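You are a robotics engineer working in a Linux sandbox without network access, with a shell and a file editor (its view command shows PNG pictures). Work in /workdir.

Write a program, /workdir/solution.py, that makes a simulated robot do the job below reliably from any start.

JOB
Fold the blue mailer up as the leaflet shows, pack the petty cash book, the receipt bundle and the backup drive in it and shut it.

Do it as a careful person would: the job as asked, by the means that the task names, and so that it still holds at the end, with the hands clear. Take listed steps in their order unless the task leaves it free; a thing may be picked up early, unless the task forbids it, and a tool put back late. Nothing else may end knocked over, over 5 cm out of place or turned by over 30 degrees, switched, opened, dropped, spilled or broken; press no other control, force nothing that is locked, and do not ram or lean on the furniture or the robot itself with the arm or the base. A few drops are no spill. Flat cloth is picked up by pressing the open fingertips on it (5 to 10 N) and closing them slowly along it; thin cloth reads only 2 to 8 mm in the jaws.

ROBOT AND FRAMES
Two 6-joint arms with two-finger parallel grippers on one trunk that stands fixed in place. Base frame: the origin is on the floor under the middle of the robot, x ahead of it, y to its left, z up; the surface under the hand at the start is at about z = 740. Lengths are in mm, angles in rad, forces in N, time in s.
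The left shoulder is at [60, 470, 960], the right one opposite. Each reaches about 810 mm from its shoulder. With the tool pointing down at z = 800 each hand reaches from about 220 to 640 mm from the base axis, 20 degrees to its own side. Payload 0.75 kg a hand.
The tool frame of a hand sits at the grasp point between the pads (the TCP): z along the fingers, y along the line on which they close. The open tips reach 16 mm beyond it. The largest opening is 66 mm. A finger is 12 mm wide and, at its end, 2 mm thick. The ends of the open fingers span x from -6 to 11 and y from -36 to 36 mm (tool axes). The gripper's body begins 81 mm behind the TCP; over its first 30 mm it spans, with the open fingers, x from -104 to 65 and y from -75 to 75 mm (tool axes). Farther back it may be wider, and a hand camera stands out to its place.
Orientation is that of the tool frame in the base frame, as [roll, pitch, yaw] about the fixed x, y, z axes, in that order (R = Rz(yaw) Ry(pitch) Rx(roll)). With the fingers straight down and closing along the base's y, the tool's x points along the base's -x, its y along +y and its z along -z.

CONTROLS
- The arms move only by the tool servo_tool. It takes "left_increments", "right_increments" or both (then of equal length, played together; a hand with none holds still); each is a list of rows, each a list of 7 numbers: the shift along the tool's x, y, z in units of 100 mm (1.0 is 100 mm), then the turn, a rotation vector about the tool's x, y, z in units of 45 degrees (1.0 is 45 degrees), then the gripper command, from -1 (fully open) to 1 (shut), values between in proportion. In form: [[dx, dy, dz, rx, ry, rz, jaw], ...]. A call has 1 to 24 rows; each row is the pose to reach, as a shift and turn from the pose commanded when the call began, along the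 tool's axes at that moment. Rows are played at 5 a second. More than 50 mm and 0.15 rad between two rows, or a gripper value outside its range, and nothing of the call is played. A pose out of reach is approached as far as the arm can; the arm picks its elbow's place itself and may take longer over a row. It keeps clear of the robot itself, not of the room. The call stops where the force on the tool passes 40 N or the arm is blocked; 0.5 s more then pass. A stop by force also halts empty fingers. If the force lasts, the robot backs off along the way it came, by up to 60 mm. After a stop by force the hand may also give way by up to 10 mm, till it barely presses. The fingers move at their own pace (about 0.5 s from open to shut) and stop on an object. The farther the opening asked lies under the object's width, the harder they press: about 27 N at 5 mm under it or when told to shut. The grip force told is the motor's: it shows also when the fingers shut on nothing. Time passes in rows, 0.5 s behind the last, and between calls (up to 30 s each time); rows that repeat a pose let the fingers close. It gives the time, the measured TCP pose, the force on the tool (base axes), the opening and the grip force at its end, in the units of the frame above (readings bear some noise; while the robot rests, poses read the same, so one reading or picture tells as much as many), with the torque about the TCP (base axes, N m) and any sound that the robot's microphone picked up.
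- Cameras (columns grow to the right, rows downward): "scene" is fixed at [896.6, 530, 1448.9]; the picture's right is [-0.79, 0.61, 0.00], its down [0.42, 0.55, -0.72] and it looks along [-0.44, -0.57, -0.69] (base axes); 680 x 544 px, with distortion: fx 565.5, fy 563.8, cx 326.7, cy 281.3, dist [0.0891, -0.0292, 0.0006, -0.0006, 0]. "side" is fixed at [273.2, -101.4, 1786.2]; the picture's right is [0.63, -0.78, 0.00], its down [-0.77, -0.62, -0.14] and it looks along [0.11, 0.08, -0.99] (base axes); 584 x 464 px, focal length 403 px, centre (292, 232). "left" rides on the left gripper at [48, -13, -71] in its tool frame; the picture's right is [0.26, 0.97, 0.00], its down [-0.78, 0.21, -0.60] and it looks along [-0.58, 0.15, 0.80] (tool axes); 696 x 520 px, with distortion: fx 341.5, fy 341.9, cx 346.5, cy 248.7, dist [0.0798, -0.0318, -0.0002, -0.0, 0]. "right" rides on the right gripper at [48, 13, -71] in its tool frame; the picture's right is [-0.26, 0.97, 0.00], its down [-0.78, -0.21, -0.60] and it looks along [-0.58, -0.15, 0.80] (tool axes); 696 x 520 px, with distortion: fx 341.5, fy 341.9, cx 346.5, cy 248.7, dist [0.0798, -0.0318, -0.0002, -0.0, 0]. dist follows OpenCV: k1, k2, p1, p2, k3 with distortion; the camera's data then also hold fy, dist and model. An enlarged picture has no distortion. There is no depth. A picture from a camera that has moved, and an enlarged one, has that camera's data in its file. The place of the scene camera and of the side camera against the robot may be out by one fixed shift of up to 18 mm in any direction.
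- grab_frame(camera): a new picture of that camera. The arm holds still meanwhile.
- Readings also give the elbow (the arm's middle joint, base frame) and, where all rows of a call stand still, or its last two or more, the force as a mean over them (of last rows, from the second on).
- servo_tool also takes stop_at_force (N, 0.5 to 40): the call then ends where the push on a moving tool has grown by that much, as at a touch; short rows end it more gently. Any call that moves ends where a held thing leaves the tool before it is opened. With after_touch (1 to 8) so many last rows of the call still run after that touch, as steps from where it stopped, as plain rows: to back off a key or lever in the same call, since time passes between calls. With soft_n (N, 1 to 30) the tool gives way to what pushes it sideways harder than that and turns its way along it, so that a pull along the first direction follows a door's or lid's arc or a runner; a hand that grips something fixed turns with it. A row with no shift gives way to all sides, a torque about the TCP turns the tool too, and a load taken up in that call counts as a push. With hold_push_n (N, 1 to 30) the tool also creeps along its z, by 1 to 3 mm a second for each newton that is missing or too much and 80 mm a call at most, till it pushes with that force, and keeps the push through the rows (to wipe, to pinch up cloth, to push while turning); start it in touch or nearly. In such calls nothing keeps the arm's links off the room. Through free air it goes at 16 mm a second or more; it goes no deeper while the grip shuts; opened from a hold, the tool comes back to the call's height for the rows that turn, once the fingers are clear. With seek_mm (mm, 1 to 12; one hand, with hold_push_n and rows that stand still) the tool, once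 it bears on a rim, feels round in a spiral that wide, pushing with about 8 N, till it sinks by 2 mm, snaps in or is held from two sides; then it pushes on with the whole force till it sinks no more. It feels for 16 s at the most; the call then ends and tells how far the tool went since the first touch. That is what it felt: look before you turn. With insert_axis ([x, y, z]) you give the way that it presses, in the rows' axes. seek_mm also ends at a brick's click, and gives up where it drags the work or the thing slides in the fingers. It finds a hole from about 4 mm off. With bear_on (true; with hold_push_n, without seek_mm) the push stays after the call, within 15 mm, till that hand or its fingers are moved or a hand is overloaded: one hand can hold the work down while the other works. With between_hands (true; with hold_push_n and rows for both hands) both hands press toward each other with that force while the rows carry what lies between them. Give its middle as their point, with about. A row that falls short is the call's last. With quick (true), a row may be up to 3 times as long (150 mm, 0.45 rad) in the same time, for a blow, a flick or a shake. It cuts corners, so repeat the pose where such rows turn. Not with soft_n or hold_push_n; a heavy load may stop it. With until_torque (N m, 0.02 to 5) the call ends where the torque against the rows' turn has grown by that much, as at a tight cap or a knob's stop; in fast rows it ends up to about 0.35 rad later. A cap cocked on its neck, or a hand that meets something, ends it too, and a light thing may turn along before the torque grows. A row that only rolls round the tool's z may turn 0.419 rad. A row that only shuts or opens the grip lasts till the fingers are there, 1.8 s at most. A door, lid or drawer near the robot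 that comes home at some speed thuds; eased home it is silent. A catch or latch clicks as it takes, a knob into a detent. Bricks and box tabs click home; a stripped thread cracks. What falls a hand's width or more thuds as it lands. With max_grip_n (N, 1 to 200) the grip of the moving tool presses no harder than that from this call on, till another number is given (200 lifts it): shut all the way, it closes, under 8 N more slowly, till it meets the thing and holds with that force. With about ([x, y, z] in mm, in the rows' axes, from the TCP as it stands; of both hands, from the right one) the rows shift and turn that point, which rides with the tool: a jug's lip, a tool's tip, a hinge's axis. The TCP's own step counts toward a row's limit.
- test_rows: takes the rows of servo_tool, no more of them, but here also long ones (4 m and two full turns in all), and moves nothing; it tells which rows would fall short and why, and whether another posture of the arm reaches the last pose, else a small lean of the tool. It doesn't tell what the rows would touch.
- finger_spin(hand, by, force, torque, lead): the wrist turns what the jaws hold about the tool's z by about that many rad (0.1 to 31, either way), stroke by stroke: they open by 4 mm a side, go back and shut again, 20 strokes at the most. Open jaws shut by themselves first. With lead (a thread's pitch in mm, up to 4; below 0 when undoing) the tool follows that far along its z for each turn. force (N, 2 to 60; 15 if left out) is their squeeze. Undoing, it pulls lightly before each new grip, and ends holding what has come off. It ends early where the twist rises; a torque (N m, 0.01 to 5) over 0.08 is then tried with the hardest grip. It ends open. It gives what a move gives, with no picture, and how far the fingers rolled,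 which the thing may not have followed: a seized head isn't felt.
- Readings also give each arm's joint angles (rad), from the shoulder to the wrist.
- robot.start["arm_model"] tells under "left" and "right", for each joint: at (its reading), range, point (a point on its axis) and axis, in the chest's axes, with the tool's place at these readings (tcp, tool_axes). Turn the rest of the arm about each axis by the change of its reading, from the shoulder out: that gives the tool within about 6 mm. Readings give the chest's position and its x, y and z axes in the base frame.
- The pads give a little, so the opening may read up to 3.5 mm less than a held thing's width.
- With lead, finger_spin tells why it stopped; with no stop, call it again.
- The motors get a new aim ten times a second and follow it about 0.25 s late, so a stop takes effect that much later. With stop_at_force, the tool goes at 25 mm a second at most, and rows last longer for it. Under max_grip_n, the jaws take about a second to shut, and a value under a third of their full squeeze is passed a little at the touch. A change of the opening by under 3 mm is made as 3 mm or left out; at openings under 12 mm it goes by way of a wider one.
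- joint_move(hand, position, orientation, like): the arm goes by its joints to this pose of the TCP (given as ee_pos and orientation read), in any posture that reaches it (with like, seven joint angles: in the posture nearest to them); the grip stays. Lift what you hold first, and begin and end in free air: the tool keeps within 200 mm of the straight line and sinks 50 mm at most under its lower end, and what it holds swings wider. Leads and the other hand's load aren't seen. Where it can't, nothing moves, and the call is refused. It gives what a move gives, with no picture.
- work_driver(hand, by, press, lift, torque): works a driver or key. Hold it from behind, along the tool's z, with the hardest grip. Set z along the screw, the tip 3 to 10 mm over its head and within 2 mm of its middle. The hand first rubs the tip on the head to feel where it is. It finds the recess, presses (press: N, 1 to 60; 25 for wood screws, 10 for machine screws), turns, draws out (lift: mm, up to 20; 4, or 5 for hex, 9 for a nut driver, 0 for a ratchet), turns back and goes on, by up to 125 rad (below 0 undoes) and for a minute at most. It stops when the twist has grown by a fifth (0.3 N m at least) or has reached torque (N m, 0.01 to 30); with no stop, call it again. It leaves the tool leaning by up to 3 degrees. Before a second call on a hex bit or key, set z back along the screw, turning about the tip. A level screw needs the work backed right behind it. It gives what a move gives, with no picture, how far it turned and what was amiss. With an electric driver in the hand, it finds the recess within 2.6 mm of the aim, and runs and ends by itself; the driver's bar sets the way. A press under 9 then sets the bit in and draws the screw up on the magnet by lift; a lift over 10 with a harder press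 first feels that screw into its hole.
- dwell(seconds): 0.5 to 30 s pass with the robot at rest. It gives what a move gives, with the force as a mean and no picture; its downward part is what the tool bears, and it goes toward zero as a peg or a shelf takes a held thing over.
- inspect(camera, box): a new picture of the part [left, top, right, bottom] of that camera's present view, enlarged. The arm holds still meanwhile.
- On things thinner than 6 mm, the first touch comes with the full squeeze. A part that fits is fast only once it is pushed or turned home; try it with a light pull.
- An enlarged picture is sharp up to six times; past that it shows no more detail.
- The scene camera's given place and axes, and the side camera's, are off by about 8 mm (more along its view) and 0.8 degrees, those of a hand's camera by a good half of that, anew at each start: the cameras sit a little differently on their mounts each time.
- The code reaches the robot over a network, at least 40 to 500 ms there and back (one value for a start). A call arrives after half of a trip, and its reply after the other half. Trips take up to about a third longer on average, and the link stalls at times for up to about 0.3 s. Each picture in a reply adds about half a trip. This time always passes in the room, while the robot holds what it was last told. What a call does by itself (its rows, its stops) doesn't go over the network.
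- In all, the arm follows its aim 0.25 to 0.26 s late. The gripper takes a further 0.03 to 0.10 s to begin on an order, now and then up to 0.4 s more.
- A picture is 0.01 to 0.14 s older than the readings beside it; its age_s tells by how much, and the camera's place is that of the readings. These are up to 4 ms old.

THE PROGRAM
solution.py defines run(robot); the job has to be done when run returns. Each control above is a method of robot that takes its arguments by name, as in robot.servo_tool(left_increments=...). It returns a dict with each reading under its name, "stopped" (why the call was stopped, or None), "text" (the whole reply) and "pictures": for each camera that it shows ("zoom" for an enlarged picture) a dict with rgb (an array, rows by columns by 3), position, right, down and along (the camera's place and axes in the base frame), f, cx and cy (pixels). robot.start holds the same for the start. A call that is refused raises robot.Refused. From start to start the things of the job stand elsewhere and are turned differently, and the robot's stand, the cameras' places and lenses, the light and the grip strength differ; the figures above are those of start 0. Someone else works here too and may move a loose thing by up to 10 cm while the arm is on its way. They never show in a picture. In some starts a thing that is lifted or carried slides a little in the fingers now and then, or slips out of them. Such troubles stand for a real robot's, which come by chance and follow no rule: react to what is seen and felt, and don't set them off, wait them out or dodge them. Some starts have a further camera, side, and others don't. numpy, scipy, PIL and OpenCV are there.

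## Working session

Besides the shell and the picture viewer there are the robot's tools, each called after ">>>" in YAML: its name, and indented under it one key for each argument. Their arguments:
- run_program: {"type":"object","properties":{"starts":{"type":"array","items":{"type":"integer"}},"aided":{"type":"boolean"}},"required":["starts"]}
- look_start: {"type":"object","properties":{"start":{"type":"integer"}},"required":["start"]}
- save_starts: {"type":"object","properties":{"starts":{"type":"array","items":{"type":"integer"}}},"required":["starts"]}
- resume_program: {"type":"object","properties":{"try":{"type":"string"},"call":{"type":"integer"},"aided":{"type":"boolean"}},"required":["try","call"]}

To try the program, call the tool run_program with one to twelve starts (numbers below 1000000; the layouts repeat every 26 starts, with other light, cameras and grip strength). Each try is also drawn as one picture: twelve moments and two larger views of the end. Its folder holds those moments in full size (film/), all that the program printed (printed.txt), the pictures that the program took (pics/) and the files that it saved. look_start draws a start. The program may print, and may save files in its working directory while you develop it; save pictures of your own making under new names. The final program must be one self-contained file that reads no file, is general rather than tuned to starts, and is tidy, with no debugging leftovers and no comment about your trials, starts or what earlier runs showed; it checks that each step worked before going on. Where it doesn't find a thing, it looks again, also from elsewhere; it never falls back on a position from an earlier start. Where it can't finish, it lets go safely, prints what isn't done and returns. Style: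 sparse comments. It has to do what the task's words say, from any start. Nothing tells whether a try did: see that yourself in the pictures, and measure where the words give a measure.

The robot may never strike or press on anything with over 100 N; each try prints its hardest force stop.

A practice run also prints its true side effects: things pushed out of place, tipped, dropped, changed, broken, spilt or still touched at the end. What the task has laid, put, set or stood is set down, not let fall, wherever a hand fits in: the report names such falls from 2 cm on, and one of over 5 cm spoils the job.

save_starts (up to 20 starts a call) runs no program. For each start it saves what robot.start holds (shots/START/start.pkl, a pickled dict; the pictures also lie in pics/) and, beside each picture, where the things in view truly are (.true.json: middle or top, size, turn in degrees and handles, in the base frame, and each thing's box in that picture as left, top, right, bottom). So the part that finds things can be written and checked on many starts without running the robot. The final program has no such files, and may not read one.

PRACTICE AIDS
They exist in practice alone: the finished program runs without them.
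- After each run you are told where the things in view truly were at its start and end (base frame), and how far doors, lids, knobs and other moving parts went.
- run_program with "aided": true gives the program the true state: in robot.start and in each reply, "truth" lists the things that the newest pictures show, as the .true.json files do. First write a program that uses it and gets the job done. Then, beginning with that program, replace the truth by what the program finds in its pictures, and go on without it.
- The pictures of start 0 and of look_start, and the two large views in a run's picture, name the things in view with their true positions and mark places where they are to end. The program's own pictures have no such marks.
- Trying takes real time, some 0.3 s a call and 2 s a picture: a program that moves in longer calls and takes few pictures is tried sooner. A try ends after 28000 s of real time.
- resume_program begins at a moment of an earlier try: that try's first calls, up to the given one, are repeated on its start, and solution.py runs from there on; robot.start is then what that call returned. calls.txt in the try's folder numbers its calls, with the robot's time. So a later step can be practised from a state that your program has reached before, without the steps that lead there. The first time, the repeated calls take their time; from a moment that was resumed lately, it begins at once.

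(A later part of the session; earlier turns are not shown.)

>>> run_program:
  starts: [11,12,16,19,26,29,39,41,13,15,17,28]
  aided: true

```text
start 11: the program ran to its end; ended at 1171 s after 851 calls; force stops 1, the hardest at 40 N; side effects: none; picture: runs/051_start11/film.png
truly, at the start (base frame, mm): blue mailer middle [298.0, -14.0, 741.0], turned -79.0 degrees; petty cash book middle [631.0, -244.0, 748.0], turned -77.0 degrees; blue mailer inside top [302.0, -13.0, 743.0], turned -79.0 degrees; receipt bundle middle [498.0, -290.0, 748.0], turned 160.0 degrees; backup drive middle [634.0, 226.0, 748.0], turned -5.0 degrees; blue mailer right inner wall middle [339.0, -228.0, 741.0], turned to 0.0 degrees (shut 90.0, open 0.0); blue mailer right wall top middle [332.0, -191.0, 741.0], turned to 0.0 degrees (shut 90.0, open 0.0); blue mailer right outer wall middle [325.0, -154.0, 741.0], turned to 0.0 degrees (shut 90.0, open 0.0); blue mailer right back ear middle [422.0, -128.0, 741.0], turned to 0.0 degrees (shut 90.0, open 0.0); blue mailer left back ear middle [371.0, 137.0, 741.0], turned to 0.0 degrees (shut 90.0, open 0.0); blue mailer right front ear middle [226.0, -165.0, 741.0], turned to -0.0 degrees (shut 90.0, open 0.0); blue mailer left outer wall middle [272.0, 127.0, 741.0], turned to 0.0 degrees (shut 90.0, open 0.0); blue mailer left wall top middle [265.0, 164.0, 741.0], turned to 0.0 degrees (shut 90.0, open 0.0); blue mailer back wall middle [398.0, 5.0, 741.0], turned to -0.0 degrees (shut 90.0, open 0.0); blue mailer left inner wall middle [258.0, 201.0, 741.0], turned to 0.0 degrees (shut 90.0, open 0.0); blue mailer left lid wing middle [474.0, 145.0, 741.0], turned to 0.0 degrees (shut 90.0, open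 0.0)
truly, at the end (base frame, mm): blue mailer middle [412.0, -2.0, 741.0], turned -90.0 degrees; petty cash book middle [403.0, -13.0, 751.0], turned 0.0 degrees; blue mailer inside top [416.0, -3.0, 743.0], turned -90.0 degrees; receipt bundle middle [403.0, -15.0, 766.0], turned -180.0 degrees; backup drive middle [442.0, 459.0, 748.0], turned 12.0 degrees; blue mailer right lid wing middle [482.0, -126.0, 877.0], turned to 1.3 degrees (shut 90.0, open 0.0); blue mailer left lid wing middle [485.0, 120.0, 876.0], turned to -2.5 degrees (shut 90.0, open 0.0); blue mailer right wall top middle [412.0, -108.0, 810.0], turned to 93.7 degrees (shut 90.0, open 0.0); blue mailer left wall top middle [413.0, 103.0, 810.0], turned to 93.7 degrees (shut 90.0, open 0.0); blue mailer right front ear middle [375.0, -107.0, 775.0], turned to 89.6 degrees (shut 90.0, open 0.0); blue mailer right outer wall middle [412.0, -111.0, 776.0], turned to 89.6 degrees (shut 90.0, open 0.0); blue mailer left front ear middle [376.0, 103.0, 775.0], turned to 89.6 degrees (shut 90.0, open 0.0); blue mailer left outer wall middle [413.0, 106.0, 776.0], turned to 89.6 degrees (shut 90.0, open 0.0); blue mailer right inner wall middle [412.0, -104.0, 776.0], turned to 85.7 degrees (shut 90.0, open 0.0); blue mailer left inner wall middle [413.0, 99.0, 776.0], turned to 85.7 degrees (shut 90.0, open 0.0); blue mailer right back ear middle [449.0, -108.0, 775.0], turned to 89.6 degrees (shut 90.0, open 0.0)
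truly, parts that move: blue mailer right inner wall turns from 90 (shut) to 0 (open) degrees: 0 at the start, 0 to 113.1 on the way, 85.7 at the end; blue mailer right wall top turns from 90 (shut) to 0 (open) degrees: 0 at the start, 0 to 97.9 on the way, 93.7 at the end; blue mailer right outer wall turns from 90 (shut) to 0 (open) degrees: 0 at the start, 0 to 90.4 on the way, 89.6 at the end; blue mailer right back ear turns from 90 (shut) to 0 (open) degrees: 0 at the start, -25.5 to 147 on the way, 89.6 at the end; blue mailer left back ear turns from 90 (shut) to 0 (open) degrees: 0 at the start, -25.5 to 147.6 on the way, 89.6 at the end; blue mailer right front ear turns from 90 (shut) to 0 (open) degrees: -0 at the start, -56.4 to 152.2 on the way, 89.6 at the end; blue mailer left outer wall turns from 90 (shut) to 0 (open) degrees: 0 at the start, -1.3 to 90.4 on the way, 89.6 at the end; blue mailer left wall top turns from 90 (shut) to 0 (open) degrees: 0 at the start, 0 to 99 on the way, 93.7 at the end
Trouble with folding an ear: stopped in row 4 (right hand): the force on the tool passed its limit at 40 N (the readings are from after the stop); the commanded pose is now the measured one
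Trouble with packing the backup drive: the backup drive is not where it was
Trouble with packing the backup drive: the backup drive is not where it was
Trouble with packing the backup drive: the backup drive is not where it was
Trouble with packing the backup drive: the backup drive is not where it was
Trouble with packing the backup drive: the backup drive is not where it was
FAIL packing the backup drive t=1159 Failed packing the backup drive did not succeed <lambda>:1806 pack:1675 see_to:1895 see_to:1169

start 12: the program ran to its end; ended at 1180 s after 911 calls; force stops 0; side effects: none; picture: runs/051_start12/film.png
truly, at the start (base frame, mm): blue mailer middle [281.0, 16.0, 741.0], turned -103.0 degrees; petty cash book middle [638.0, -227.0, 748.0], turned -79.0 degrees; blue mailer inside top [284.0, 15.0, 743.0], turned -103.0 degrees; receipt bundle middle [415.0, -321.0, 748.0], turned -132.0 degrees; backup drive middle [665.0, 239.0, 748.0], turned -63.0 degrees; blue mailer right back ear middle [347.0, -139.0, 741.0], turned to 0.0 degrees (shut 90.0, open 0.0); blue mailer left outer wall middle [313.0, 155.0, 741.0], turned to 0.0 degrees (shut 90.0, open 0.0); blue mailer right outer wall middle [248.0, -124.0, 741.0], turned to 0.0 degrees (shut 90.0, open 0.0); blue mailer front wall middle [182.0, 39.0, 741.0], turned to 0.0 degrees (shut 90.0, open 0.0); blue mailer right wall top middle [239.0, -160.0, 741.0], turned to 0.0 degrees (shut 90.0, open 0.0); blue mailer right inner wall middle [231.0, -197.0, 741.0], turned to 0.0 degrees (shut 90.0, open 0.0); blue mailer back wall middle [379.0, -8.0, 741.0], turned to -0.0 degrees (shut 90.0, open 0.0); blue mailer left front ear middle [214.0, 170.0, 741.0], turned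 to -0.0 degrees (shut 90.0, open 0.0); blue mailer left wall top middle [322.0, 192.0, 741.0], turned to 0.0 degrees (shut 90.0, open 0.0); blue mailer right lid wing middle [449.0, -150.0, 741.0], turned to 0.0 degrees (shut 90.0, open 0.0); blue mailer left back ear middle [409.0, 124.0, 741.0], turned to 0.0 degrees (shut 90.0, open 0.0)
truly, at the end (base frame, mm): blue mailer middle [402.0, 3.0, 742.0], turned -90.0 degrees; petty cash book middle [395.0, -9.0, 751.0], turned 0.0 degrees; blue mailer inside top [406.0, 3.0, 743.0], turned -90.0 degrees; receipt bundle middle [395.0, -10.0, 766.0], turned -179.0 degrees; backup drive middle [390.0, 11.0, 781.0], turned 0.0 degrees; blue mailer right wall top middle [403.0, -102.0, 810.0], turned to 94.8 degrees (shut 90.0, open 0.0); blue mailer left wall top middle [402.0, 108.0, 810.0], turned to 91.6 degrees (shut 90.0, open 0.0); blue mailer right front ear middle [366.0, -102.0, 775.0], turned to 89.6 degrees (shut 90.0, open 0.0); blue mailer left front ear middle [365.0, 108.0, 775.0], turned to 89.6 degrees (shut 90.0, open 0.0); blue mailer right lid wing middle [403.0, -93.0, 782.0], turned to 93.1 degrees (shut 90.0, open 0.0); blue mailer right outer wall middle [403.0, -106.0, 776.0], turned to 89.6 degrees (shut 90.0, open 0.0); blue mailer left lid wing middle [402.0, 99.0, 782.0], turned to 93.2 degrees (shut 90.0, open 0.0); blue mailer left outer wall middle [402.0, 112.0, 776.0], turned to 89.6 degrees (shut 90.0, open 0.0); blue mailer right inner wall middle [403.0, -98.0, 776.0], turned to 84.6 degrees (shut 90.0, open 0.0); blue mailer left inner wall middle [402.0, 104.0, 776.0], turned to 87.8 degrees (shut 90.0, open 0.0); blue mailer right back ear middle [439.0, -102.0, 774.0], turned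 to 89.6 degrees (shut 90.0, open 0.0)
truly, parts that move: blue mailer right back ear turns from 90 (shut) to 0 (open) degrees: 0 at the start, -33.4 to 147.2 on the way, 89.6 at the end; blue mailer left outer wall turns from 90 (shut) to 0 (open) degrees: 0 at the start, -0.2 to 90.4 on the way, 89.6 at the end; blue mailer right outer wall turns from 90 (shut) to 0 (open) degrees: 0 at the start, 0 to 90.4 on the way, 89.6 at the end; blue mailer front wall turns from 90 (shut) to 0 (open) degrees: 0 at the start, 0 to 151.4 on the way, 89.3 at the end; blue mailer right wall top turns from 90 (shut) to 0 (open) degrees: 0 at the start, 0 to 94.8 on the way, 94.8 at the end; blue mailer right inner wall turns from 90 (shut) to 0 (open) degrees: 0 at the start, 0 to 138.1 on the way, 84.6 at the end; blue mailer back wall turns from 90 (shut) to 0 (open) degrees: -0 at the start, -0 to 149.7 on the way, 91 at the end; blue mailer left front ear turns from 90 (shut) to 0 (open) degrees: -0 at the start, -45.3 to 142.9 on the way, 89.6 at the end
DONE t=1180 helped 0

start 16: the program ran to its end; ended at 902 s after 651 calls; force stops 2, the hardest at 46 N; side effects: none; picture: runs/051_start16/film.png
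truly, at the start (base frame, mm): blue mailer middle [310.0, -78.0, 741.0], turned -74.0 degrees; petty cash book middle [659.0, -300.0, 748.0], turned 110.0 degrees; blue mailer inside top [313.0, -77.0, 743.0], turned -74.0 degrees; receipt bundle middle [484.0, -442.0, 748.0], turned -7.0 degrees; backup drive middle [675.0, 164.0, 748.0], turned 21.0 degrees; blue mailer right inner wall middle [368.0, -288.0, 741.0], turned to 0.0 degrees (shut 90.0, open 0.0); blue mailer right wall top middle [358.0, -252.0, 741.0], turned to 0.0 degrees (shut 90.0, open 0.0); blue mailer right outer wall middle [348.0, -216.0, 741.0], turned to 0.0 degrees (shut 90.0, open 0.0); blue mailer left outer wall middle [271.0, 60.0, 741.0], turned to 0.0 degrees (shut 90.0, open 0.0); blue mailer left wall top middle [261.0, 96.0, 741.0], turned to 0.0 degrees (shut 90.0, open 0.0); blue mailer left back ear middle [370.0, 79.0, 741.0], turned to 0.0 degrees (shut 90.0, open 0.0); blue mailer left inner wall middle [251.0, 132.0, 741.0], turned to 0.0 degrees (shut 90.0, open 0.0); blue mailer right front ear middle [250.0, -235.0, 741.0], turned to -0.0 degrees (shut 90.0, open 0.0); blue mailer left front ear middle [177.0, 25.0, 741.0], turned to -0.0 degrees (shut 90.0, open 0.0); blue mailer right back ear middle [442.0, -181.0, 741.0], turned to 0.0 degrees (shut 90.0, open 0.0); blue mailer back wall middle [407.0, -51.0, 741.0], turned to -0.0 degrees (shut 90.0, open 0.0)
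truly, at the end (base frame, mm): blue mailer middle [405.0, 1.0, 741.0], turned -92.0 degrees; petty cash book middle [444.0, -473.0, 748.0], turned 100.0 degrees; blue mailer inside top [409.0, 1.0, 743.0], turned -92.0 degrees; receipt bundle middle [296.0, -479.0, 748.0], turned -22.0 degrees; backup drive middle [439.0, 414.0, 748.0], turned 34.0 degrees; blue mailer left lid wing middle [477.0, 120.0, 877.0], turned to 14.1 degrees (shut 90.0, open 0.0); blue mailer lid middle [479.0, -2.0, 875.0], turned to 0.6 degrees (shut 90.0, open 0.0); blue mailer left front ear middle [372.0, 110.0, 775.0], turned to 84.8 degrees (shut 90.0, open 0.0); blue mailer left back ear middle [448.0, 106.0, 776.0], turned to 86.8 degrees (shut 90.0, open 0.0); blue mailer tuck flap middle [484.0, -2.0, 971.0], turned to 0.0 degrees (shut 90.0, open 0.0); blue mailer front wall middle [338.0, 4.0, 776.0], turned to 89.3 degrees (shut 90.0, open 0.0); blue mailer back wall middle [473.0, -2.0, 776.0], turned to 86.5 degrees (shut 90.0, open 0.0); blue mailer left outer wall middle [411.0, 144.0, 742.0], turned to 0.1 degrees (shut 90.0, open 0.0); blue mailer left wall top middle [412.0, 182.0, 742.0], turned to 0.7 degrees (shut 90.0, open 0.0); blue mailer right inner wall middle [400.0, -118.0, 812.0], turned to 76.1 degrees (shut 90.0, open 0.0); blue mailer left inner wall middle [414.0, 219.0, 742.0], turned to 0.0 degrees (shut 90.0, open 0.0)
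truly, parts that move: blue mailer right inner wall turns from 90 (shut) to 0 (open) degrees: 0 at the start, 0 to 138 on the way, 76.1 at the end; blue mailer right wall top turns from 90 (shut) to 0 (open) degrees: 0 at the start, 0 to 64.5 on the way, 36.3 at the end; blue mailer right outer wall turns from 90 (shut) to 0 (open) degrees: 0 at the start, 0 to 90.4 on the way, 51.4 at the end; blue mailer left outer wall turns from 90 (shut) to 0 (open) degrees: 0 at the start, -0.5 to 0.5 on the way, 0.1 at the end; blue mailer left wall top turns from 90 (shut) to 0 (open) degrees: 0 at the start, 0 to 1.2 on the way, 0.7 at the end; blue mailer left back ear turns from 90 (shut) to 0 (open) degrees: 0 at the start, -31.7 to 148.8 on the way, 86.8 at the end; blue mailer left inner wall turns from 90 (shut) to 0 (open) degrees: 0 at the start, 0 to 0 on the way, 0 at the end; blue mailer right front ear turns from 90 (shut) to 0 (open) degrees: -0 at the start, -50.1 to 159.1 on the way, 89.2 at the end
Trouble with folding an ear: stopped in row 3 (right hand): the force on the tool passed its limit at 46 N (the readings are from after the stop); the commanded pose is now the measured one
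Trouble with folding an ear: stopped in row 4 (right hand): the force on the tool passed its limit at 44 N (the readings are from after the stop); the commanded pose is now the measured one
FAIL rolling the right side in t=883 Failed rolling a side wall in did not succeed <lambda>:1804 fold_side:1601 see_to:1895 see_to:1169

start 19: the program ran to its end; ended at 651 s after 461 calls; force stops 3, the hardest at 41 N; side effects: none; picture: runs/051_start19/film.png
truly, at the start (base frame, mm): blue mailer middle [315.0, 145.0, 741.0], turned -77.0 degrees; petty cash book middle [580.0, -102.0, 748.0], turned 166.0 degrees; blue mailer inside top [319.0, 146.0, 743.0], turned -77.0 degrees; receipt bundle middle [429.0, -249.0, 748.0], turned 112.0 degrees; backup drive middle [629.0, 355.0, 748.0], turned -125.0 degrees; blue mailer right front ear middle [249.0, -9.0, 741.0], turned to -0.0 degrees (shut 90.0, open 0.0); blue mailer right wall top middle [356.0, -31.0, 741.0], turned to 0.0 degrees (shut 90.0, open 0.0); blue mailer right inner wall middle [364.0, -68.0, 741.0], turned to 0.0 degrees (shut 90.0, open 0.0); blue mailer right outer wall middle [348.0, 6.0, 741.0], turned to 0.0 degrees (shut 90.0, open 0.0); blue mailer back wall middle [414.0, 168.0, 741.0], turned to -0.0 degrees (shut 90.0, open 0.0); blue mailer front wall middle [217.0, 122.0, 741.0], turned to 0.0 degrees (shut 90.0, open 0.0); blue mailer left outer wall middle [283.0, 284.0, 741.0], turned to 0.0 degrees (shut 90.0, open 0.0); blue mailer left back ear middle [382.0, 299.0, 741.0], turned to 0.0 degrees (shut 90.0, open 0.0); blue mailer left front ear middle [188.0, 254.0, 741.0], turned to -0.0 degrees (shut 90.0, open 0.0); blue mailer left wall top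 middle [275.0, 321.0, 741.0], turned to 0.0 degrees (shut 90.0, open 0.0); blue mailer right back ear middle [443.0, 36.0, 741.0], turned to 0.0 degrees (shut 90.0, open 0.0)
truly, at the end (base frame, mm): blue mailer middle [411.0, 2.0, 741.0], turned -91.0 degrees; petty cash book middle [437.0, -353.0, 748.0], turned 157.0 degrees; blue mailer inside top [415.0, 2.0, 743.0], turned -91.0 degrees; receipt bundle middle [286.0, -361.0, 748.0], turned 108.0 degrees; backup drive middle [430.0, 490.0, 748.0], turned -118.0 degrees; blue mailer left lid wing middle [499.0, 123.0, 875.0], turned to 17.0 degrees (shut 90.0, open 0.0); blue mailer right lid wing middle [504.0, -122.0, 874.0], turned to 0.1 degrees (shut 90.0, open 0.0); blue mailer left inner wall middle [413.0, 220.0, 742.0], turned to -0.1 degrees (shut 90.0, open 0.0); blue mailer right inner wall middle [409.0, -216.0, 742.0], turned to -0.0 degrees (shut 90.0, open 0.0); blue mailer left wall top middle [413.0, 183.0, 742.0], turned to 0.7 degrees (shut 90.0, open 0.0); blue mailer left front ear middle [366.0, 110.0, 781.0], turned to 84.3 degrees (shut 90.0, open 0.0); blue mailer right front ear middle [326.0, -131.0, 771.0], turned to -17.3 degrees (shut 90.0, open 0.0); blue mailer right wall top middle [409.0, -179.0, 742.0], turned to 1.0 degrees (shut 90.0, open 0.0); blue mailer left outer wall middle [413.0, 145.0, 742.0], turned to 0.0 degrees (shut 90.0, open 0.0); blue mailer left back ear middle [456.0, 108.0, 780.0], turned to 86.1 degrees (shut 90.0, open 0.0); blue mailer right outer wall middle [410.0, -141.0, 742.0], turned to 0.0 degrees (shut 90.0, open 0.0)
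truly, parts that move: blue mailer right front ear turns from 90 (shut) to 0 (open) degrees: -0 at the start, -44.4 to 0.1 on the way, -17.3 at the end; blue mailer right wall top turns from 90 (shut) to 0 (open) degrees: 0 at the start, 0 to 1.5 on the way, 1 at the end; blue mailer right inner wall turns from 90 (shut) to 0 (open) degrees: 0 at the start, 0 to 0 on the way, -0 at the end; blue mailer right outer wall turns from 90 (shut) to 0 (open) degrees: 0 at the start, 0 to 0.1 on the way, 0 at the end; blue mailer back wall turns from 90 (shut) to 0 (open) degrees: -0 at the start, -0 to 149.9 on the way, 78.1 at the end; blue mailer front wall turns from 90 (shut) to 0 (open) degrees: 0 at the start, 0 to 151.1 on the way, 74.9 at the end; blue mailer left outer wall turns from 90 (shut) to 0 (open) degrees: 0 at the start, 0 to 0.3 on the way, 0 at the end; blue mailer left back ear turns from 90 (shut) to 0 (open) degrees: 0 at the start, -34.2 to 147 on the way, 86.1 at the end
Trouble with folding an ear: stopped in row 4 (right hand): the force on the tool passed its limit at 40 N (the readings are from after the stop); the commanded pose is now the measured one
Trouble with folding an ear: stopped in row 4 (right hand): the force on the tool passed its limit at 41 N (the readings are from after the stop); the commanded pose is now the measured one
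Trouble with folding an ear: stopped in row 4 (right hand): the force on the tool passed its limit at 40 N (the readings are from after the stop); the commanded pose is now the measured one
FAIL folding the ears in t=639 Failed folding an ear did not succeed fold_ears:1489 see_to:1895 see_to:1169

start 26: the program ran to its end; ended at 1106 s after 817 calls; force stops 0; side effects: none; picture: runs/051_start26/film.png
truly, at the start (base frame, mm): blue mailer middle [327.0, 29.0, 741.0], turned -94.0 degrees; petty cash book middle [589.0, -198.0, 748.0], turned 42.0 degrees; blue mailer inside top [331.0, 28.0, 743.0], turned -94.0 degrees; receipt bundle middle [451.0, -220.0, 748.0], turned 59.0 degrees; backup drive middle [578.0, 288.0, 748.0], turned -13.0 degrees; blue mailer left wall top middle [341.0, 209.0, 741.0], turned to 0.0 degrees (shut 90.0, open 0.0); blue mailer left outer wall middle [338.0, 171.0, 741.0], turned to 0.0 degrees (shut 90.0, open 0.0); blue mailer left inner wall middle [344.0, 246.0, 741.0], turned to 0.0 degrees (shut 90.0, open 0.0); blue mailer left back ear middle [437.0, 156.0, 741.0], turned to 0.0 degrees (shut 90.0, open 0.0); blue mailer left front ear middle [238.0, 171.0, 741.0], turned to -0.0 degrees (shut 90.0, open 0.0); blue mailer left lid wing middle [537.0, 136.0, 741.0], turned to 0.0 degrees (shut 90.0, open 0.0); blue mailer back wall middle [428.0, 21.0, 741.0], turned to -0.0 degrees (shut 90.0, open 0.0); blue mailer right outer wall middle [317.0, -114.0, 741.0], turned to 0.0 degrees (shut 90.0, open 0.0); blue mailer right front ear middle [218.0, -98.0, 741.0], turned to -0.0 degrees (shut 90.0, open 0.0); blue mailer right wall top middle [314.0, -152.0, 741.0], turned to 0.0 degrees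 (shut 90.0, open 0.0); blue mailer front wall middle [227.0, 36.0, 741.0], turned to 0.0 degrees (shut 90.0, open 0.0)
truly, at the end (base frame, mm): blue mailer middle [398.0, 7.0, 741.0], turned -91.0 degrees; petty cash book middle [389.0, -4.0, 751.0], turned 0.0 degrees; blue mailer inside top [402.0, 7.0, 743.0], turned -91.0 degrees; receipt bundle middle [389.0, -5.0, 766.0], turned 179.0 degrees; backup drive middle [449.0, 469.0, 748.0], turned -5.0 degrees; blue mailer right lid wing middle [466.0, -117.0, 877.0], turned to 1.2 degrees (shut 90.0, open 0.0); blue mailer left lid wing middle [472.0, 129.0, 876.0], turned to -2.1 degrees (shut 90.0, open 0.0); blue mailer right wall top middle [397.0, -98.0, 810.0], turned to 93.6 degrees (shut 90.0, open 0.0); blue mailer left wall top middle [400.0, 113.0, 810.0], turned to 93.7 degrees (shut 90.0, open 0.0); blue mailer right front ear middle [360.0, -97.0, 775.0], turned to 89.6 degrees (shut 90.0, open 0.0); blue mailer right outer wall middle [397.0, -101.0, 776.0], turned to 89.6 degrees (shut 90.0, open 0.0); blue mailer left front ear middle [363.0, 113.0, 775.0], turned to 89.6 degrees (shut 90.0, open 0.0); blue mailer left outer wall middle [400.0, 116.0, 776.0], turned to 89.6 degrees (shut 90.0, open 0.0); blue mailer right inner wall middle [397.0, -94.0, 776.0], turned to 85.8 degrees (shut 90.0, open 0.0); blue mailer left inner wall middle [400.0, 109.0, 776.0], turned to 85.7 degrees (shut 90.0, open 0.0); blue mailer right back ear middle [434.0, -98.0, 775.0], turned to 89.6 degrees (shut 90.0, open 0.0)
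truly, parts that move: blue mailer left wall top turns from 90 (shut) to 0 (open) degrees: 0 at the start, 0 to 98.2 on the way, 93.7 at the end; blue mailer left outer wall turns from 90 (shut) to 0 (open) degrees: 0 at the start, 0 to 90.4 on the way, 89.6 at the end; blue mailer left inner wall turns from 90 (shut) to 0 (open) degrees: 0 at the start, 0 to 112.5 on the way, 85.7 at the end; blue mailer left back ear turns from 90 (shut) to 0 (open) degrees: 0 at the start, -33 to 146.5 on the way, 89.6 at the end; blue mailer left front ear turns from 90 (shut) to 0 (open) degrees: -0 at the start, -45.7 to 144.1 on the way, 89.6 at the end; blue mailer left lid wing turns from 90 (shut) to 0 (open) degrees: 0 at the start, -18.2 to 44.2 on the way, -2.1 at the end; blue mailer back wall turns from 90 (shut) to 0 (open) degrees: -0 at the start, -0 to 149.5 on the way, 89 at the end; blue mailer right outer wall turns from 90 (shut) to 0 (open) degrees: 0 at the start, 0 to 90.4 on the way, 89.6 at the end
Trouble with packing the backup drive: the backup drive is not where it was
Trouble with packing the backup drive: the backup drive is not where it was
Trouble with packing the backup drive: the backup drive is not where it was
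Trouble with packing the backup drive: the backup drive is not where it was
Trouble with packing the backup drive: the backup drive is not where it was
FAIL packing the backup drive t=1094 Failed packing the backup drive did not succeed <lambda>:1806 pack:1675 see_to:1895 see_to:1169

start 29: the program ran to its end; ended at 642 s after 465 calls; force stops 3, the hardest at 43 N; side effects: none; picture: runs/051_start29/film.png
truly, at the start (base frame, mm): blue mailer middle [312.0, -56.0, 741.0], turned -57.0 degrees; petty cash book middle [624.0, -260.0, 748.0], turned 1.0 degrees; blue mailer inside top [315.0, -53.0, 743.0], turned -57.0 degrees; receipt bundle middle [436.0, -342.0, 748.0], turned -82.0 degrees; backup drive middle [634.0, 208.0, 748.0], turned 163.0 degrees; blue mailer left back ear middle [323.0, 112.0, 741.0], turned to 0.0 degrees (shut 90.0, open 0.0); blue mailer back wall middle [397.0, -1.0, 741.0], turned to -0.0 degrees (shut 90.0, open 0.0); blue mailer left outer wall middle [235.0, 65.0, 741.0], turned to 0.0 degrees (shut 90.0, open 0.0); blue mailer left lid wing middle [415.0, 157.0, 741.0], turned to 0.0 degrees (shut 90.0, open 0.0); blue mailer left wall top middle [214.0, 97.0, 741.0], turned to 0.0 degrees (shut 90.0, open 0.0); blue mailer lid middle [481.0, 52.0, 741.0], turned to 0.0 degrees (shut 90.0, open 0.0); blue mailer right outer wall middle [389.0, -176.0, 741.0], turned to 0.0 degrees (shut 90.0, open 0.0); blue mailer right wall top middle [409.0, -208.0, 741.0], turned to 0.0 degrees (shut 90.0, open 0.0); blue mailer right front ear middle [300.0, -223.0, 741.0], turned to -0.0 degrees (shut 90.0, open 0.0); blue mailer right inner wall middle [429.0, -239.0, 741.0], turned to 0.0 degrees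 (shut 90.0, open 0.0); blue mailer left inner wall middle [194.0, 128.0, 741.0], turned to 0.0 degrees (shut 90.0, open 0.0)
truly, at the end (base frame, mm): blue mailer middle [407.0, 15.0, 741.0], turned -84.0 degrees; petty cash book middle [437.0, -468.0, 748.0], turned -2.0 degrees; blue mailer inside top [411.0, 16.0, 743.0], turned -84.0 degrees; receipt bundle middle [289.0, -469.0, 748.0], turned -89.0 degrees; backup drive middle [433.0, 430.0, 748.0], turned 173.0 degrees; blue mailer left lid wing middle [498.0, 147.0, 872.0], turned to -15.3 degrees (shut 90.0, open 0.0); blue mailer left inner wall middle [385.0, 232.0, 742.0], turned to -0.1 degrees (shut 90.0, open 0.0); blue mailer right lid wing middle [515.0, -97.0, 873.0], turned to 0.1 degrees (shut 90.0, open 0.0); blue mailer right inner wall middle [429.0, -202.0, 742.0], turned to -0.0 degrees (shut 90.0, open 0.0); blue mailer left wall top middle [389.0, 195.0, 742.0], turned to 0.6 degrees (shut 90.0, open 0.0); blue mailer right front ear middle [335.0, -125.0, 772.0], turned to -24.7 degrees (shut 90.0, open 0.0); blue mailer left front ear middle [353.0, 118.0, 780.0], turned to 85.9 degrees (shut 90.0, open 0.0); blue mailer right wall top middle [425.0, -165.0, 742.0], turned to 0.9 degrees (shut 90.0, open 0.0); blue mailer left back ear middle [441.0, 127.0, 781.0], turned to 84.8 degrees (shut 90.0, open 0.0); blue mailer left outer wall middle [393.0, 158.0, 742.0], turned to 0.0 degrees (shut 90.0, open 0.0); blue mailer right outer wall middle [421.0, -127.0, 742.0], turned to 0.0 degrees (shut 90.0, open 0.0)
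truly, parts that move: blue mailer left back ear turns from 90 (shut) to 0 (open) degrees: 0 at the start, -24.9 to 144.9 on the way, 84.8 at the end; blue mailer back wall turns from 90 (shut) to 0 (open) degrees: -0 at the start, -0 to 146.7 on the way, 76.8 at the end; blue mailer left outer wall turns from 90 (shut) to 0 (open) degrees: 0 at the start, -1.1 to 0.1 on the way, 0 at the end; blue mailer left lid wing turns from 90 (shut) to 0 (open) degrees: 0 at the start, -20.3 to 44.9 on the way, -15.3 at the end; blue mailer left wall top turns from 90 (shut) to 0 (open) degrees: 0 at the start, 0 to 1.2 on the way, 0.6 at the end; blue mailer lid turns from 90 (shut) to 0 (open) degrees: 0 at the start, -1.9 to 9.2 on the way, 0.5 at the end; blue mailer right outer wall turns from 90 (shut) to 0 (open) degrees: 0 at the start, 0 to 0.8 on the way, 0 at the end; blue mailer right wall top turns from 90 (shut) to 0 (open) degrees: 0 at the start, 0 to 1.1 on the way, 0.9 at the end
Trouble with folding an ear: stopped in row 4 (right hand): the force on the tool passed its limit at 40 N (the readings are from after the stop); the commanded pose is now the measured one
Trouble with folding an ear: stopped in row 4 (right hand): the force on the tool passed its limit at 40 N (the readings are from after the stop); the commanded pose is now the measured one
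Trouble with folding an ear: stopped in row 4 (right hand): the force on the tool passed its limit at 43 N (the readings are from after the stop); the commanded pose is now the measured one
FAIL folding the ears in t=630 Failed folding an ear did not succeed fold_ears:1489 see_to:1895 see_to:1169

start 39: the program ran to its end; ended at 930 s after 670 calls; force stops 0; side effects: none; picture: runs/051_start39/film.png
truly, at the start (base frame, mm): blue mailer middle [284.0, -116.0, 741.0], turned -62.0 degrees; petty cash book middle [547.0, -309.0, 748.0], turned 100.0 degrees; blue mailer inside top [288.0, -114.0, 743.0], turned -62.0 degrees; receipt bundle middle [431.0, -443.0, 748.0], turned -170.0 degrees; backup drive middle [618.0, 174.0, 748.0], turned 160.0 degrees; blue mailer left back ear middle [308.0, 50.0, 741.0], turned to 0.0 degrees (shut 90.0, open 0.0); blue mailer left lid wing middle [403.0, 88.0, 741.0], turned to 0.0 degrees (shut 90.0, open 0.0); blue mailer back wall middle [373.0, -68.0, 741.0], turned to -0.0 degrees (shut 90.0, open 0.0); blue mailer lid middle [460.0, -21.0, 741.0], turned to 0.0 degrees (shut 90.0, open 0.0); blue mailer left outer wall middle [216.0, 10.0, 741.0], turned to 0.0 degrees (shut 90.0, open 0.0); blue mailer left wall top middle [198.0, 43.0, 741.0], turned to 0.0 degrees (shut 90.0, open 0.0); blue mailer right inner wall middle [388.0, -308.0, 741.0], turned to 0.0 degrees (shut 90.0, open 0.0); blue mailer left inner wall middle [180.0, 76.0, 741.0], turned to 0.0 degrees (shut 90.0, open 0.0); blue mailer right wall top middle [370.0, -275.0, 741.0], turned to 0.0 degrees (shut 90.0, open 0.0); blue mailer tuck flap middle [545.0, 25.0, 741.0], turned to -0.0 degrees (shut 90.0,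 open 0.0); blue mailer right front ear middle [261.0, -282.0, 741.0], turned to -0.0 degrees (shut 90.0, open 0.0)
truly, at the end (base frame, mm): blue mailer middle [401.0, 2.0, 741.0], turned -90.0 degrees; petty cash book middle [456.0, -461.0, 748.0], turned 100.0 degrees; blue mailer inside top [405.0, 2.0, 743.0], turned -90.0 degrees; receipt bundle middle [301.0, -478.0, 748.0], turned 180.0 degrees; backup drive middle [431.0, 390.0, 748.0], turned 167.0 degrees; blue mailer left lid wing middle [463.0, 123.0, 877.0], turned to 18.2 degrees (shut 90.0, open 0.0); blue mailer lid middle [471.0, 2.0, 875.0], turned to 0.6 degrees (shut 90.0, open 0.0); blue mailer left front ear middle [364.0, 110.0, 775.0], turned to 82.9 degrees (shut 90.0, open 0.0); blue mailer tuck flap middle [473.0, 2.0, 971.0], turned to 0.0 degrees (shut 90.0, open 0.0); blue mailer left back ear middle [439.0, 108.0, 776.0], turned to 86.7 degrees (shut 90.0, open 0.0); blue mailer front wall middle [334.0, 2.0, 776.0], turned to 88.7 degrees (shut 90.0, open 0.0); blue mailer back wall middle [469.0, 2.0, 776.0], turned to 88.2 degrees (shut 90.0, open 0.0); blue mailer left outer wall middle [401.0, 145.0, 742.0], turned to 0.3 degrees (shut 90.0, open 0.0); blue mailer left wall top middle [401.0, 182.0, 742.0], turned to 0.8 degrees (shut 90.0, open 0.0); blue mailer right inner wall middle [401.0, -117.0, 810.0], turned to 77.6 degrees (shut 90.0, open 0.0); blue mailer right lid wing middle [471.0, -122.0, 877.0], turned to 1.3 degrees (shut 90.0, open 0.0)
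truly, parts that move: blue mailer left back ear turns from 90 (shut) to 0 (open) degrees: 0 at the start, -34.9 to 147.6 on the way, 86.7 at the end; blue mailer left lid wing turns from 90 (shut) to 0 (open) degrees: 0 at the start, 0 to 45 on the way, 18.2 at the end; blue mailer back wall turns from 90 (shut) to 0 (open) degrees: -0 at the start, -0 to 150 on the way, 88.2 at the end; blue mailer lid turns from 90 (shut) to 0 (open) degrees: 0 at the start, 0 to 8.7 on the way, 0.6 at the end; blue mailer left outer wall turns from 90 (shut) to 0 (open) degrees: 0 at the start, -0.1 to 0.5 on the way, 0.3 at the end; blue mailer left wall top turns from 90 (shut) to 0 (open) degrees: 0 at the start, 0 to 1.2 on the way, 0.8 at the end; blue mailer right inner wall turns from 90 (shut) to 0 (open) degrees: 0 at the start, 0 to 137 on the way, 77.6 at the end; blue mailer left inner wall turns from 90 (shut) to 0 (open) degrees: 0 at the start, 0 to 0 on the way, -0 at the end
FAIL rolling the right side in t=904 Failed rolling a side wall in did not succeed <lambda>:1804 fold_side:1601 see_to:1895 see_to:1169

start 41: the program ran to its end; ended at 593 s after 467 calls; force stops 3, the hardest at 40 N; side effects: none; picture: runs/051_start41/film.png
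truly, at the start (base frame, mm): blue mailer middle [335.0, 11.0, 741.0], turned -92.0 degrees; petty cash book middle [694.0, -173.0, 748.0], turned 175.0 degrees; blue mailer inside top [339.0, 10.0, 743.0], turned -92.0 degrees; receipt bundle middle [517.0, -294.0, 748.0], turned -155.0 degrees; backup drive middle [722.0, 280.0, 748.0], turned -37.0 degrees; blue mailer right inner wall middle [327.0, -207.0, 741.0], turned to 0.0 degrees (shut 90.0, open 0.0); blue mailer left outer wall middle [341.0, 153.0, 741.0], turned to 0.0 degrees (shut 90.0, open 0.0); blue mailer right wall top middle [329.0, -170.0, 741.0], turned to 0.0 degrees (shut 90.0, open 0.0); blue mailer left wall top middle [342.0, 191.0, 741.0], turned to 0.0 degrees (shut 90.0, open 0.0); blue mailer left front ear middle [241.0, 149.0, 741.0], turned to -0.0 degrees (shut 90.0, open 0.0); blue mailer left inner wall middle [344.0, 229.0, 741.0], turned to 0.0 degrees (shut 90.0, open 0.0); blue mailer right back ear middle [430.0, -128.0, 741.0], turned to 0.0 degrees (shut 90.0, open 0.0); blue mailer right outer wall middle [330.0, -132.0, 741.0], turned to 0.0 degrees (shut 90.0, open 0.0); blue mailer left back ear middle [440.0, 142.0, 741.0], turned to 0.0 degrees (shut 90.0, open 0.0); blue mailer front wall middle [235.0, 14.0, 741.0], turned to 0.0 degrees (shut 90.0, open 0.0); blue mailer back wall middle [437.0, 7.0, 741.0], turned to -0.0 degrees (shut 90.0, open 0.0)
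truly, at the end (base frame, mm): blue mailer middle [413.0, 1.0, 742.0], turned -90.0 degrees; petty cash book middle [442.0, -457.0, 748.0], turned 162.0 degrees; blue mailer inside top [417.0, 1.0, 743.0], turned -90.0 degrees; receipt bundle middle [294.0, -460.0, 748.0], turned -157.0 degrees; backup drive middle [437.0, 474.0, 748.0], turned -14.0 degrees; blue mailer left lid wing middle [501.0, 121.0, 875.0], turned to 21.0 degrees (shut 90.0, open 0.0); blue mailer right lid wing middle [508.0, -123.0, 873.0], turned to 0.1 degrees (shut 90.0, open 0.0); blue mailer left inner wall middle [415.0, 219.0, 742.0], turned to -0.0 degrees (shut 90.0, open 0.0); blue mailer right inner wall middle [412.0, -217.0, 742.0], turned to -0.0 degrees (shut 90.0, open 0.0); blue mailer right front ear middle [329.0, -133.0, 771.0], turned to -14.9 degrees (shut 90.0, open 0.0); blue mailer left wall top middle [415.0, 182.0, 742.0], turned to 0.9 degrees (shut 90.0, open 0.0); blue mailer left front ear middle [366.0, 109.0, 782.0], turned to 84.7 degrees (shut 90.0, open 0.0); blue mailer right wall top middle [412.0, -180.0, 742.0], turned to 1.0 degrees (shut 90.0, open 0.0); blue mailer left outer wall middle [414.0, 144.0, 742.0], turned to 0.0 degrees (shut 90.0, open 0.0); blue mailer left back ear middle [459.0, 107.0, 780.0], turned to 86.3 degrees (shut 90.0, open 0.0); blue mailer right outer wall middle [412.0, -142.0, 742.0], turned to 0.0 degrees (shut 90.0, open 0.0)
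truly, parts that move: blue mailer right inner wall turns from 90 (shut) to 0 (open) degrees: 0 at the start, 0 to 0 on the way, -0 at the end; blue mailer left outer wall turns from 90 (shut) to 0 (open) degrees: 0 at the start, -0.2 to 0.2 on the way, 0 at the end; blue mailer right wall top turns from 90 (shut) to 0 (open) degrees: 0 at the start, 0 to 1.6 on the way, 1 at the end; blue mailer left wall top turns from 90 (shut) to 0 (open) degrees: 0 at the start, 0 to 1.2 on the way, 0.9 at the end; blue mailer left front ear turns from 90 (shut) to 0 (open) degrees: -0 at the start, -47.8 to 144.9 on the way, 84.7 at the end; blue mailer left inner wall turns from 90 (shut) to 0 (open) degrees: 0 at the start, 0 to 0 on the way, -0 at the end; blue mailer right back ear turns from 90 (shut) to 0 (open) degrees: 0 at the start, -31.4 to 0 on the way, -13.3 at the end; blue mailer right outer wall turns from 90 (shut) to 0 (open) degrees: 0 at the start, -0.1 to 2.1 on the way, 0 at the end
Trouble with folding an ear: stopped in row 4 (right hand): the force on the tool passed its limit at 40 N (the readings are from after the stop); the commanded pose is now the measured one
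Trouble with folding an ear: stopped in row 4 (right hand): the force on the tool passed its limit at 40 N (the readings are from after the stop); the commanded pose is now the measured one
Trouble with folding an ear: stopped in row 3 (right hand): the force on the tool passed its limit at 40 N (the readings are from after the stop); the commanded pose is now the measured one
FAIL folding the ears in t=583 Failed folding an ear did not succeed fold_ears:1489 see_to:1895 see_to:1169

start 13: the program ran to its end; ended at 1295 s after 873 calls; force stops 0; side effects: none; picture: runs/051_start13/film.png
truly, at the start (base frame, mm): blue mailer middle [284.0, -116.0, 741.0], turned -62.0 degrees; petty cash book middle [547.0, -309.0, 748.0], turned 100.0 degrees; blue mailer inside top [288.0, -114.0, 743.0], turned -62.0 degrees; receipt bundle middle [431.0, -443.0, 748.0], turned -170.0 degrees; backup drive middle [618.0, 174.0, 748.0], turned 160.0 degrees; blue mailer left back ear middle [308.0, 50.0, 741.0], turned to 0.0 degrees (shut 90.0, open 0.0); blue mailer left outer wall middle [216.0, 10.0, 741.0], turned to 0.0 degrees (shut 90.0, open 0.0); blue mailer back wall middle [373.0, -68.0, 741.0], turned to -0.0 degrees (shut 90.0, open 0.0); blue mailer left wall top middle [198.0, 43.0, 741.0], turned to 0.0 degrees (shut 90.0, open 0.0); blue mailer left inner wall middle [180.0, 76.0, 741.0], turned to 0.0 degrees (shut 90.0, open 0.0); blue mailer left lid wing middle [403.0, 88.0, 741.0], turned to 0.0 degrees (shut 90.0, open 0.0); blue mailer left front ear middle [132.0, -45.0, 741.0], turned to -0.0 degrees (shut 90.0, open 0.0); blue mailer lid middle [460.0, -21.0, 741.0], turned to 0.0 degrees (shut 90.0, open 0.0);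 blue mailer front wall middle [196.0, -164.0, 741.0], turned to 0.0 degrees (shut 90.0, open 0.0); blue mailer right back ear middle [436.0, -187.0, 741.0], turned to 0.0 degrees (shut 90.0, open 0.0); blue mailer right outer wall middle [352.0, -242.0, 741.0], turned to 0.0 degrees (shut 90.0, open 0.0)
truly, at the end (base frame, mm): blue mailer middle [405.0, 0.0, 741.0], turned -92.0 degrees; petty cash book middle [397.0, -9.0, 751.0], turned 178.0 degrees; blue mailer inside top [409.0, -1.0, 743.0], turned -92.0 degrees; receipt bundle middle [396.0, -13.0, 766.0], turned 178.0 degrees; backup drive middle [391.0, 6.0, 781.0], turned 178.0 degrees; blue mailer left wall top middle [409.0, 105.0, 811.0], turned to 90.1 degrees (shut 90.0, open 0.0); blue mailer right wall top middle [402.0, -106.0, 811.0], turned to 89.9 degrees (shut 90.0, open 0.0); blue mailer left front ear middle [372.0, 106.0, 775.0], turned to 89.6 degrees (shut 90.0, open 0.0); blue mailer right front ear middle [365.0, -104.0, 775.0], turned to 89.6 degrees (shut 90.0, open 0.0); blue mailer left lid wing middle [409.0, 95.0, 782.0], turned to 93.0 degrees (shut 90.0, open 0.0); blue mailer left outer wall middle [409.0, 108.0, 776.0], turned to 89.6 degrees (shut 90.0, open 0.0); blue mailer right lid wing middle [402.0, -96.0, 782.0], turned to 93.2 degrees (shut 90.0, open 0.0); blue mailer right outer wall middle [402.0, -109.0, 776.0], turned to 89.6 degrees (shut 90.0, open 0.0); blue mailer left inner wall middle [409.0, 101.0, 776.0], turned to 89.3 degrees (shut 90.0, open 0.0); blue mailer right inner wall middle [402.0, -102.0, 777.0], turned to 89.5 degrees (shut 90.0, open 0.0); blue mailer lid middle [406.0, 0.0, 808.0], turned to 91.0 degrees (shut 90.0, open 0.0)
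truly, parts that move: blue mailer left back ear turns from 90 (shut) to 0 (open) degrees: 0 at the start, -41.2 to 149.3 on the way, 89.6 at the end; blue mailer left outer wall turns from 90 (shut) to 0 (open) degrees: 0 at the start, 0 to 90.4 on the way, 89.6 at the end; blue mailer back wall turns from 90 (shut) to 0 (open) degrees: -0 at the start, -0 to 151.5 on the way, 91 at the end; blue mailer left wall top turns from 90 (shut) to 0 (open) degrees: 0 at the start, 0 to 99.9 on the way, 90.1 at the end; blue mailer left inner wall turns from 90 (shut) to 0 (open) degrees: 0 at the start, -0.1 to 111.8 on the way, 89.3 at the end; blue mailer left lid wing turns from 90 (shut) to 0 (open) degrees: 0 at the start, -17.6 to 156.5 on the way, 93 at the end; blue mailer left front ear turns from 90 (shut) to 0 (open) degrees: -0 at the start, -47 to 142.2 on the way, 89.6 at the end; blue mailer lid turns from 90 (shut) to 0 (open) degrees: 0 at the start, -2.1 to 91.1 on the way, 91 at the end
Trouble with packing the backup drive: the backup drive is not where it was
Trouble with packing the backup drive: the backup drive is not where it was
DONE t=1294 helped 0

start 15: the program ran to its end; ended at 994 s after 697 calls; force stops 0; side effects: none; picture: runs/051_start15/film.png
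truly, at the start (base frame, mm): blue mailer middle [335.0, 11.0, 741.0], turned -92.0 degrees; petty cash book middle [694.0, -173.0, 748.0], turned 175.0 degrees; blue mailer inside top [339.0, 10.0, 743.0], turned -92.0 degrees; receipt bundle middle [517.0, -294.0, 748.0], turned -155.0 degrees; backup drive middle [722.0, 280.0, 748.0], turned -37.0 degrees; blue mailer left outer wall middle [341.0, 153.0, 741.0], turned to 0.0 degrees (shut 90.0, open 0.0); blue mailer left wall top middle [342.0, 191.0, 741.0], turned to 0.0 degrees (shut 90.0, open 0.0); blue mailer right inner wall middle [327.0, -207.0, 741.0], turned to 0.0 degrees (shut 90.0, open 0.0); blue mailer right wall top middle [329.0, -170.0, 741.0], turned to 0.0 degrees (shut 90.0, open 0.0); blue mailer left front ear middle [241.0, 149.0, 741.0], turned to -0.0 degrees (shut 90.0, open 0.0); blue mailer left inner wall middle [344.0, 229.0, 741.0], turned to 0.0 degrees (shut 90.0, open 0.0); blue mailer right outer wall middle [330.0, -132.0, 741.0], turned to 0.0 degrees (shut 90.0, open 0.0); blue mailer right back ear middle [430.0, -128.0, 741.0], turned to 0.0 degrees (shut 90.0, open 0.0); blue mailer left back ear middle [440.0, 142.0, 741.0], turned to 0.0 degrees (shut 90.0, open 0.0); blue mailer front wall middle [235.0, 14.0, 741.0], turned to 0.0 degrees (shut 90.0, open 0.0); blue mailer back wall middle [437.0, 7.0, 741.0], turned to -0.0 degrees (shut 90.0, open 0.0)
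truly, at the end (base frame, mm): blue mailer middle [406.0, 4.0, 741.0], turned -90.0 degrees; petty cash book middle [445.0, -455.0, 748.0], turned 167.0 degrees; blue mailer inside top [410.0, 4.0, 743.0], turned -90.0 degrees; receipt bundle middle [294.0, -460.0, 748.0], turned -158.0 degrees; backup drive middle [434.0, 475.0, 748.0], turned -21.0 degrees; blue mailer left lid wing middle [488.0, 125.0, 876.0], turned to -18.6 degrees (shut 90.0, open 0.0); blue mailer lid middle [479.0, 3.0, 875.0], turned to 0.7 degrees (shut 90.0, open 0.0); blue mailer left front ear middle [369.0, 112.0, 776.0], turned to 84.7 degrees (shut 90.0, open 0.0); blue mailer left back ear middle [445.0, 111.0, 776.0], turned to 85.9 degrees (shut 90.0, open 0.0); blue mailer tuck flap middle [483.0, 3.0, 971.0], turned to 0.0 degrees (shut 90.0, open 0.0); blue mailer front wall middle [338.0, 4.0, 776.0], turned to 88.0 degrees (shut 90.0, open 0.0); blue mailer back wall middle [474.0, 3.0, 776.0], turned to 86.8 degrees (shut 90.0, open 0.0); blue mailer left outer wall middle [407.0, 147.0, 742.0], turned to 0.2 degrees (shut 90.0, open 0.0); blue mailer left wall top middle [407.0, 185.0, 742.0], turned to 0.5 degrees (shut 90.0, open 0.0); blue mailer right inner wall middle [405.0, -115.0, 809.0], turned to 77.1 degrees (shut 90.0, open 0.0); blue mailer right lid wing middle [478.0, -120.0, 876.0], turned to 1.3 degrees (shut 90.0, open 0.0)
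truly, parts that move: blue mailer left outer wall turns from 90 (shut) to 0 (open) degrees: 0 at the start, -0.1 to 0.7 on the way, 0.2 at the end; blue mailer left wall top turns from 90 (shut) to 0 (open) degrees: 0 at the start, 0 to 1.2 on the way, 0.5 at the end; blue mailer right inner wall turns from 90 (shut) to 0 (open) degrees: 0 at the start, 0 to 137.2 on the way, 77.1 at the end; blue mailer right wall top turns from 90 (shut) to 0 (open) degrees: 0 at the start, 0 to 72.2 on the way, 40.5 at the end; blue mailer left front ear turns from 90 (shut) to 0 (open) degrees: -0 at the start, -53.1 to 145.2 on the way, 84.7 at the end; blue mailer left inner wall turns from 90 (shut) to 0 (open) degrees: 0 at the start, 0 to 0 on the way, -0 at the end; blue mailer right outer wall turns from 90 (shut) to 0 (open) degrees: 0 at the start, 0 to 90.4 on the way, 50.6 at the end; blue mailer right back ear turns from 90 (shut) to 0 (open) degrees: 0 at the start, -33.4 to 146.7 on the way, 85.3 at the end
FAIL rolling the right side in t=967 Failed rolling a side wall in did not succeed <lambda>:1804 fold_side:1601 see_to:1895 see_to:1169

start 17: the program ran to its end; ended at 965 s after 707 calls; force stops 1, the hardest at 40 N; side effects: none; picture: runs/051_start17/film.png
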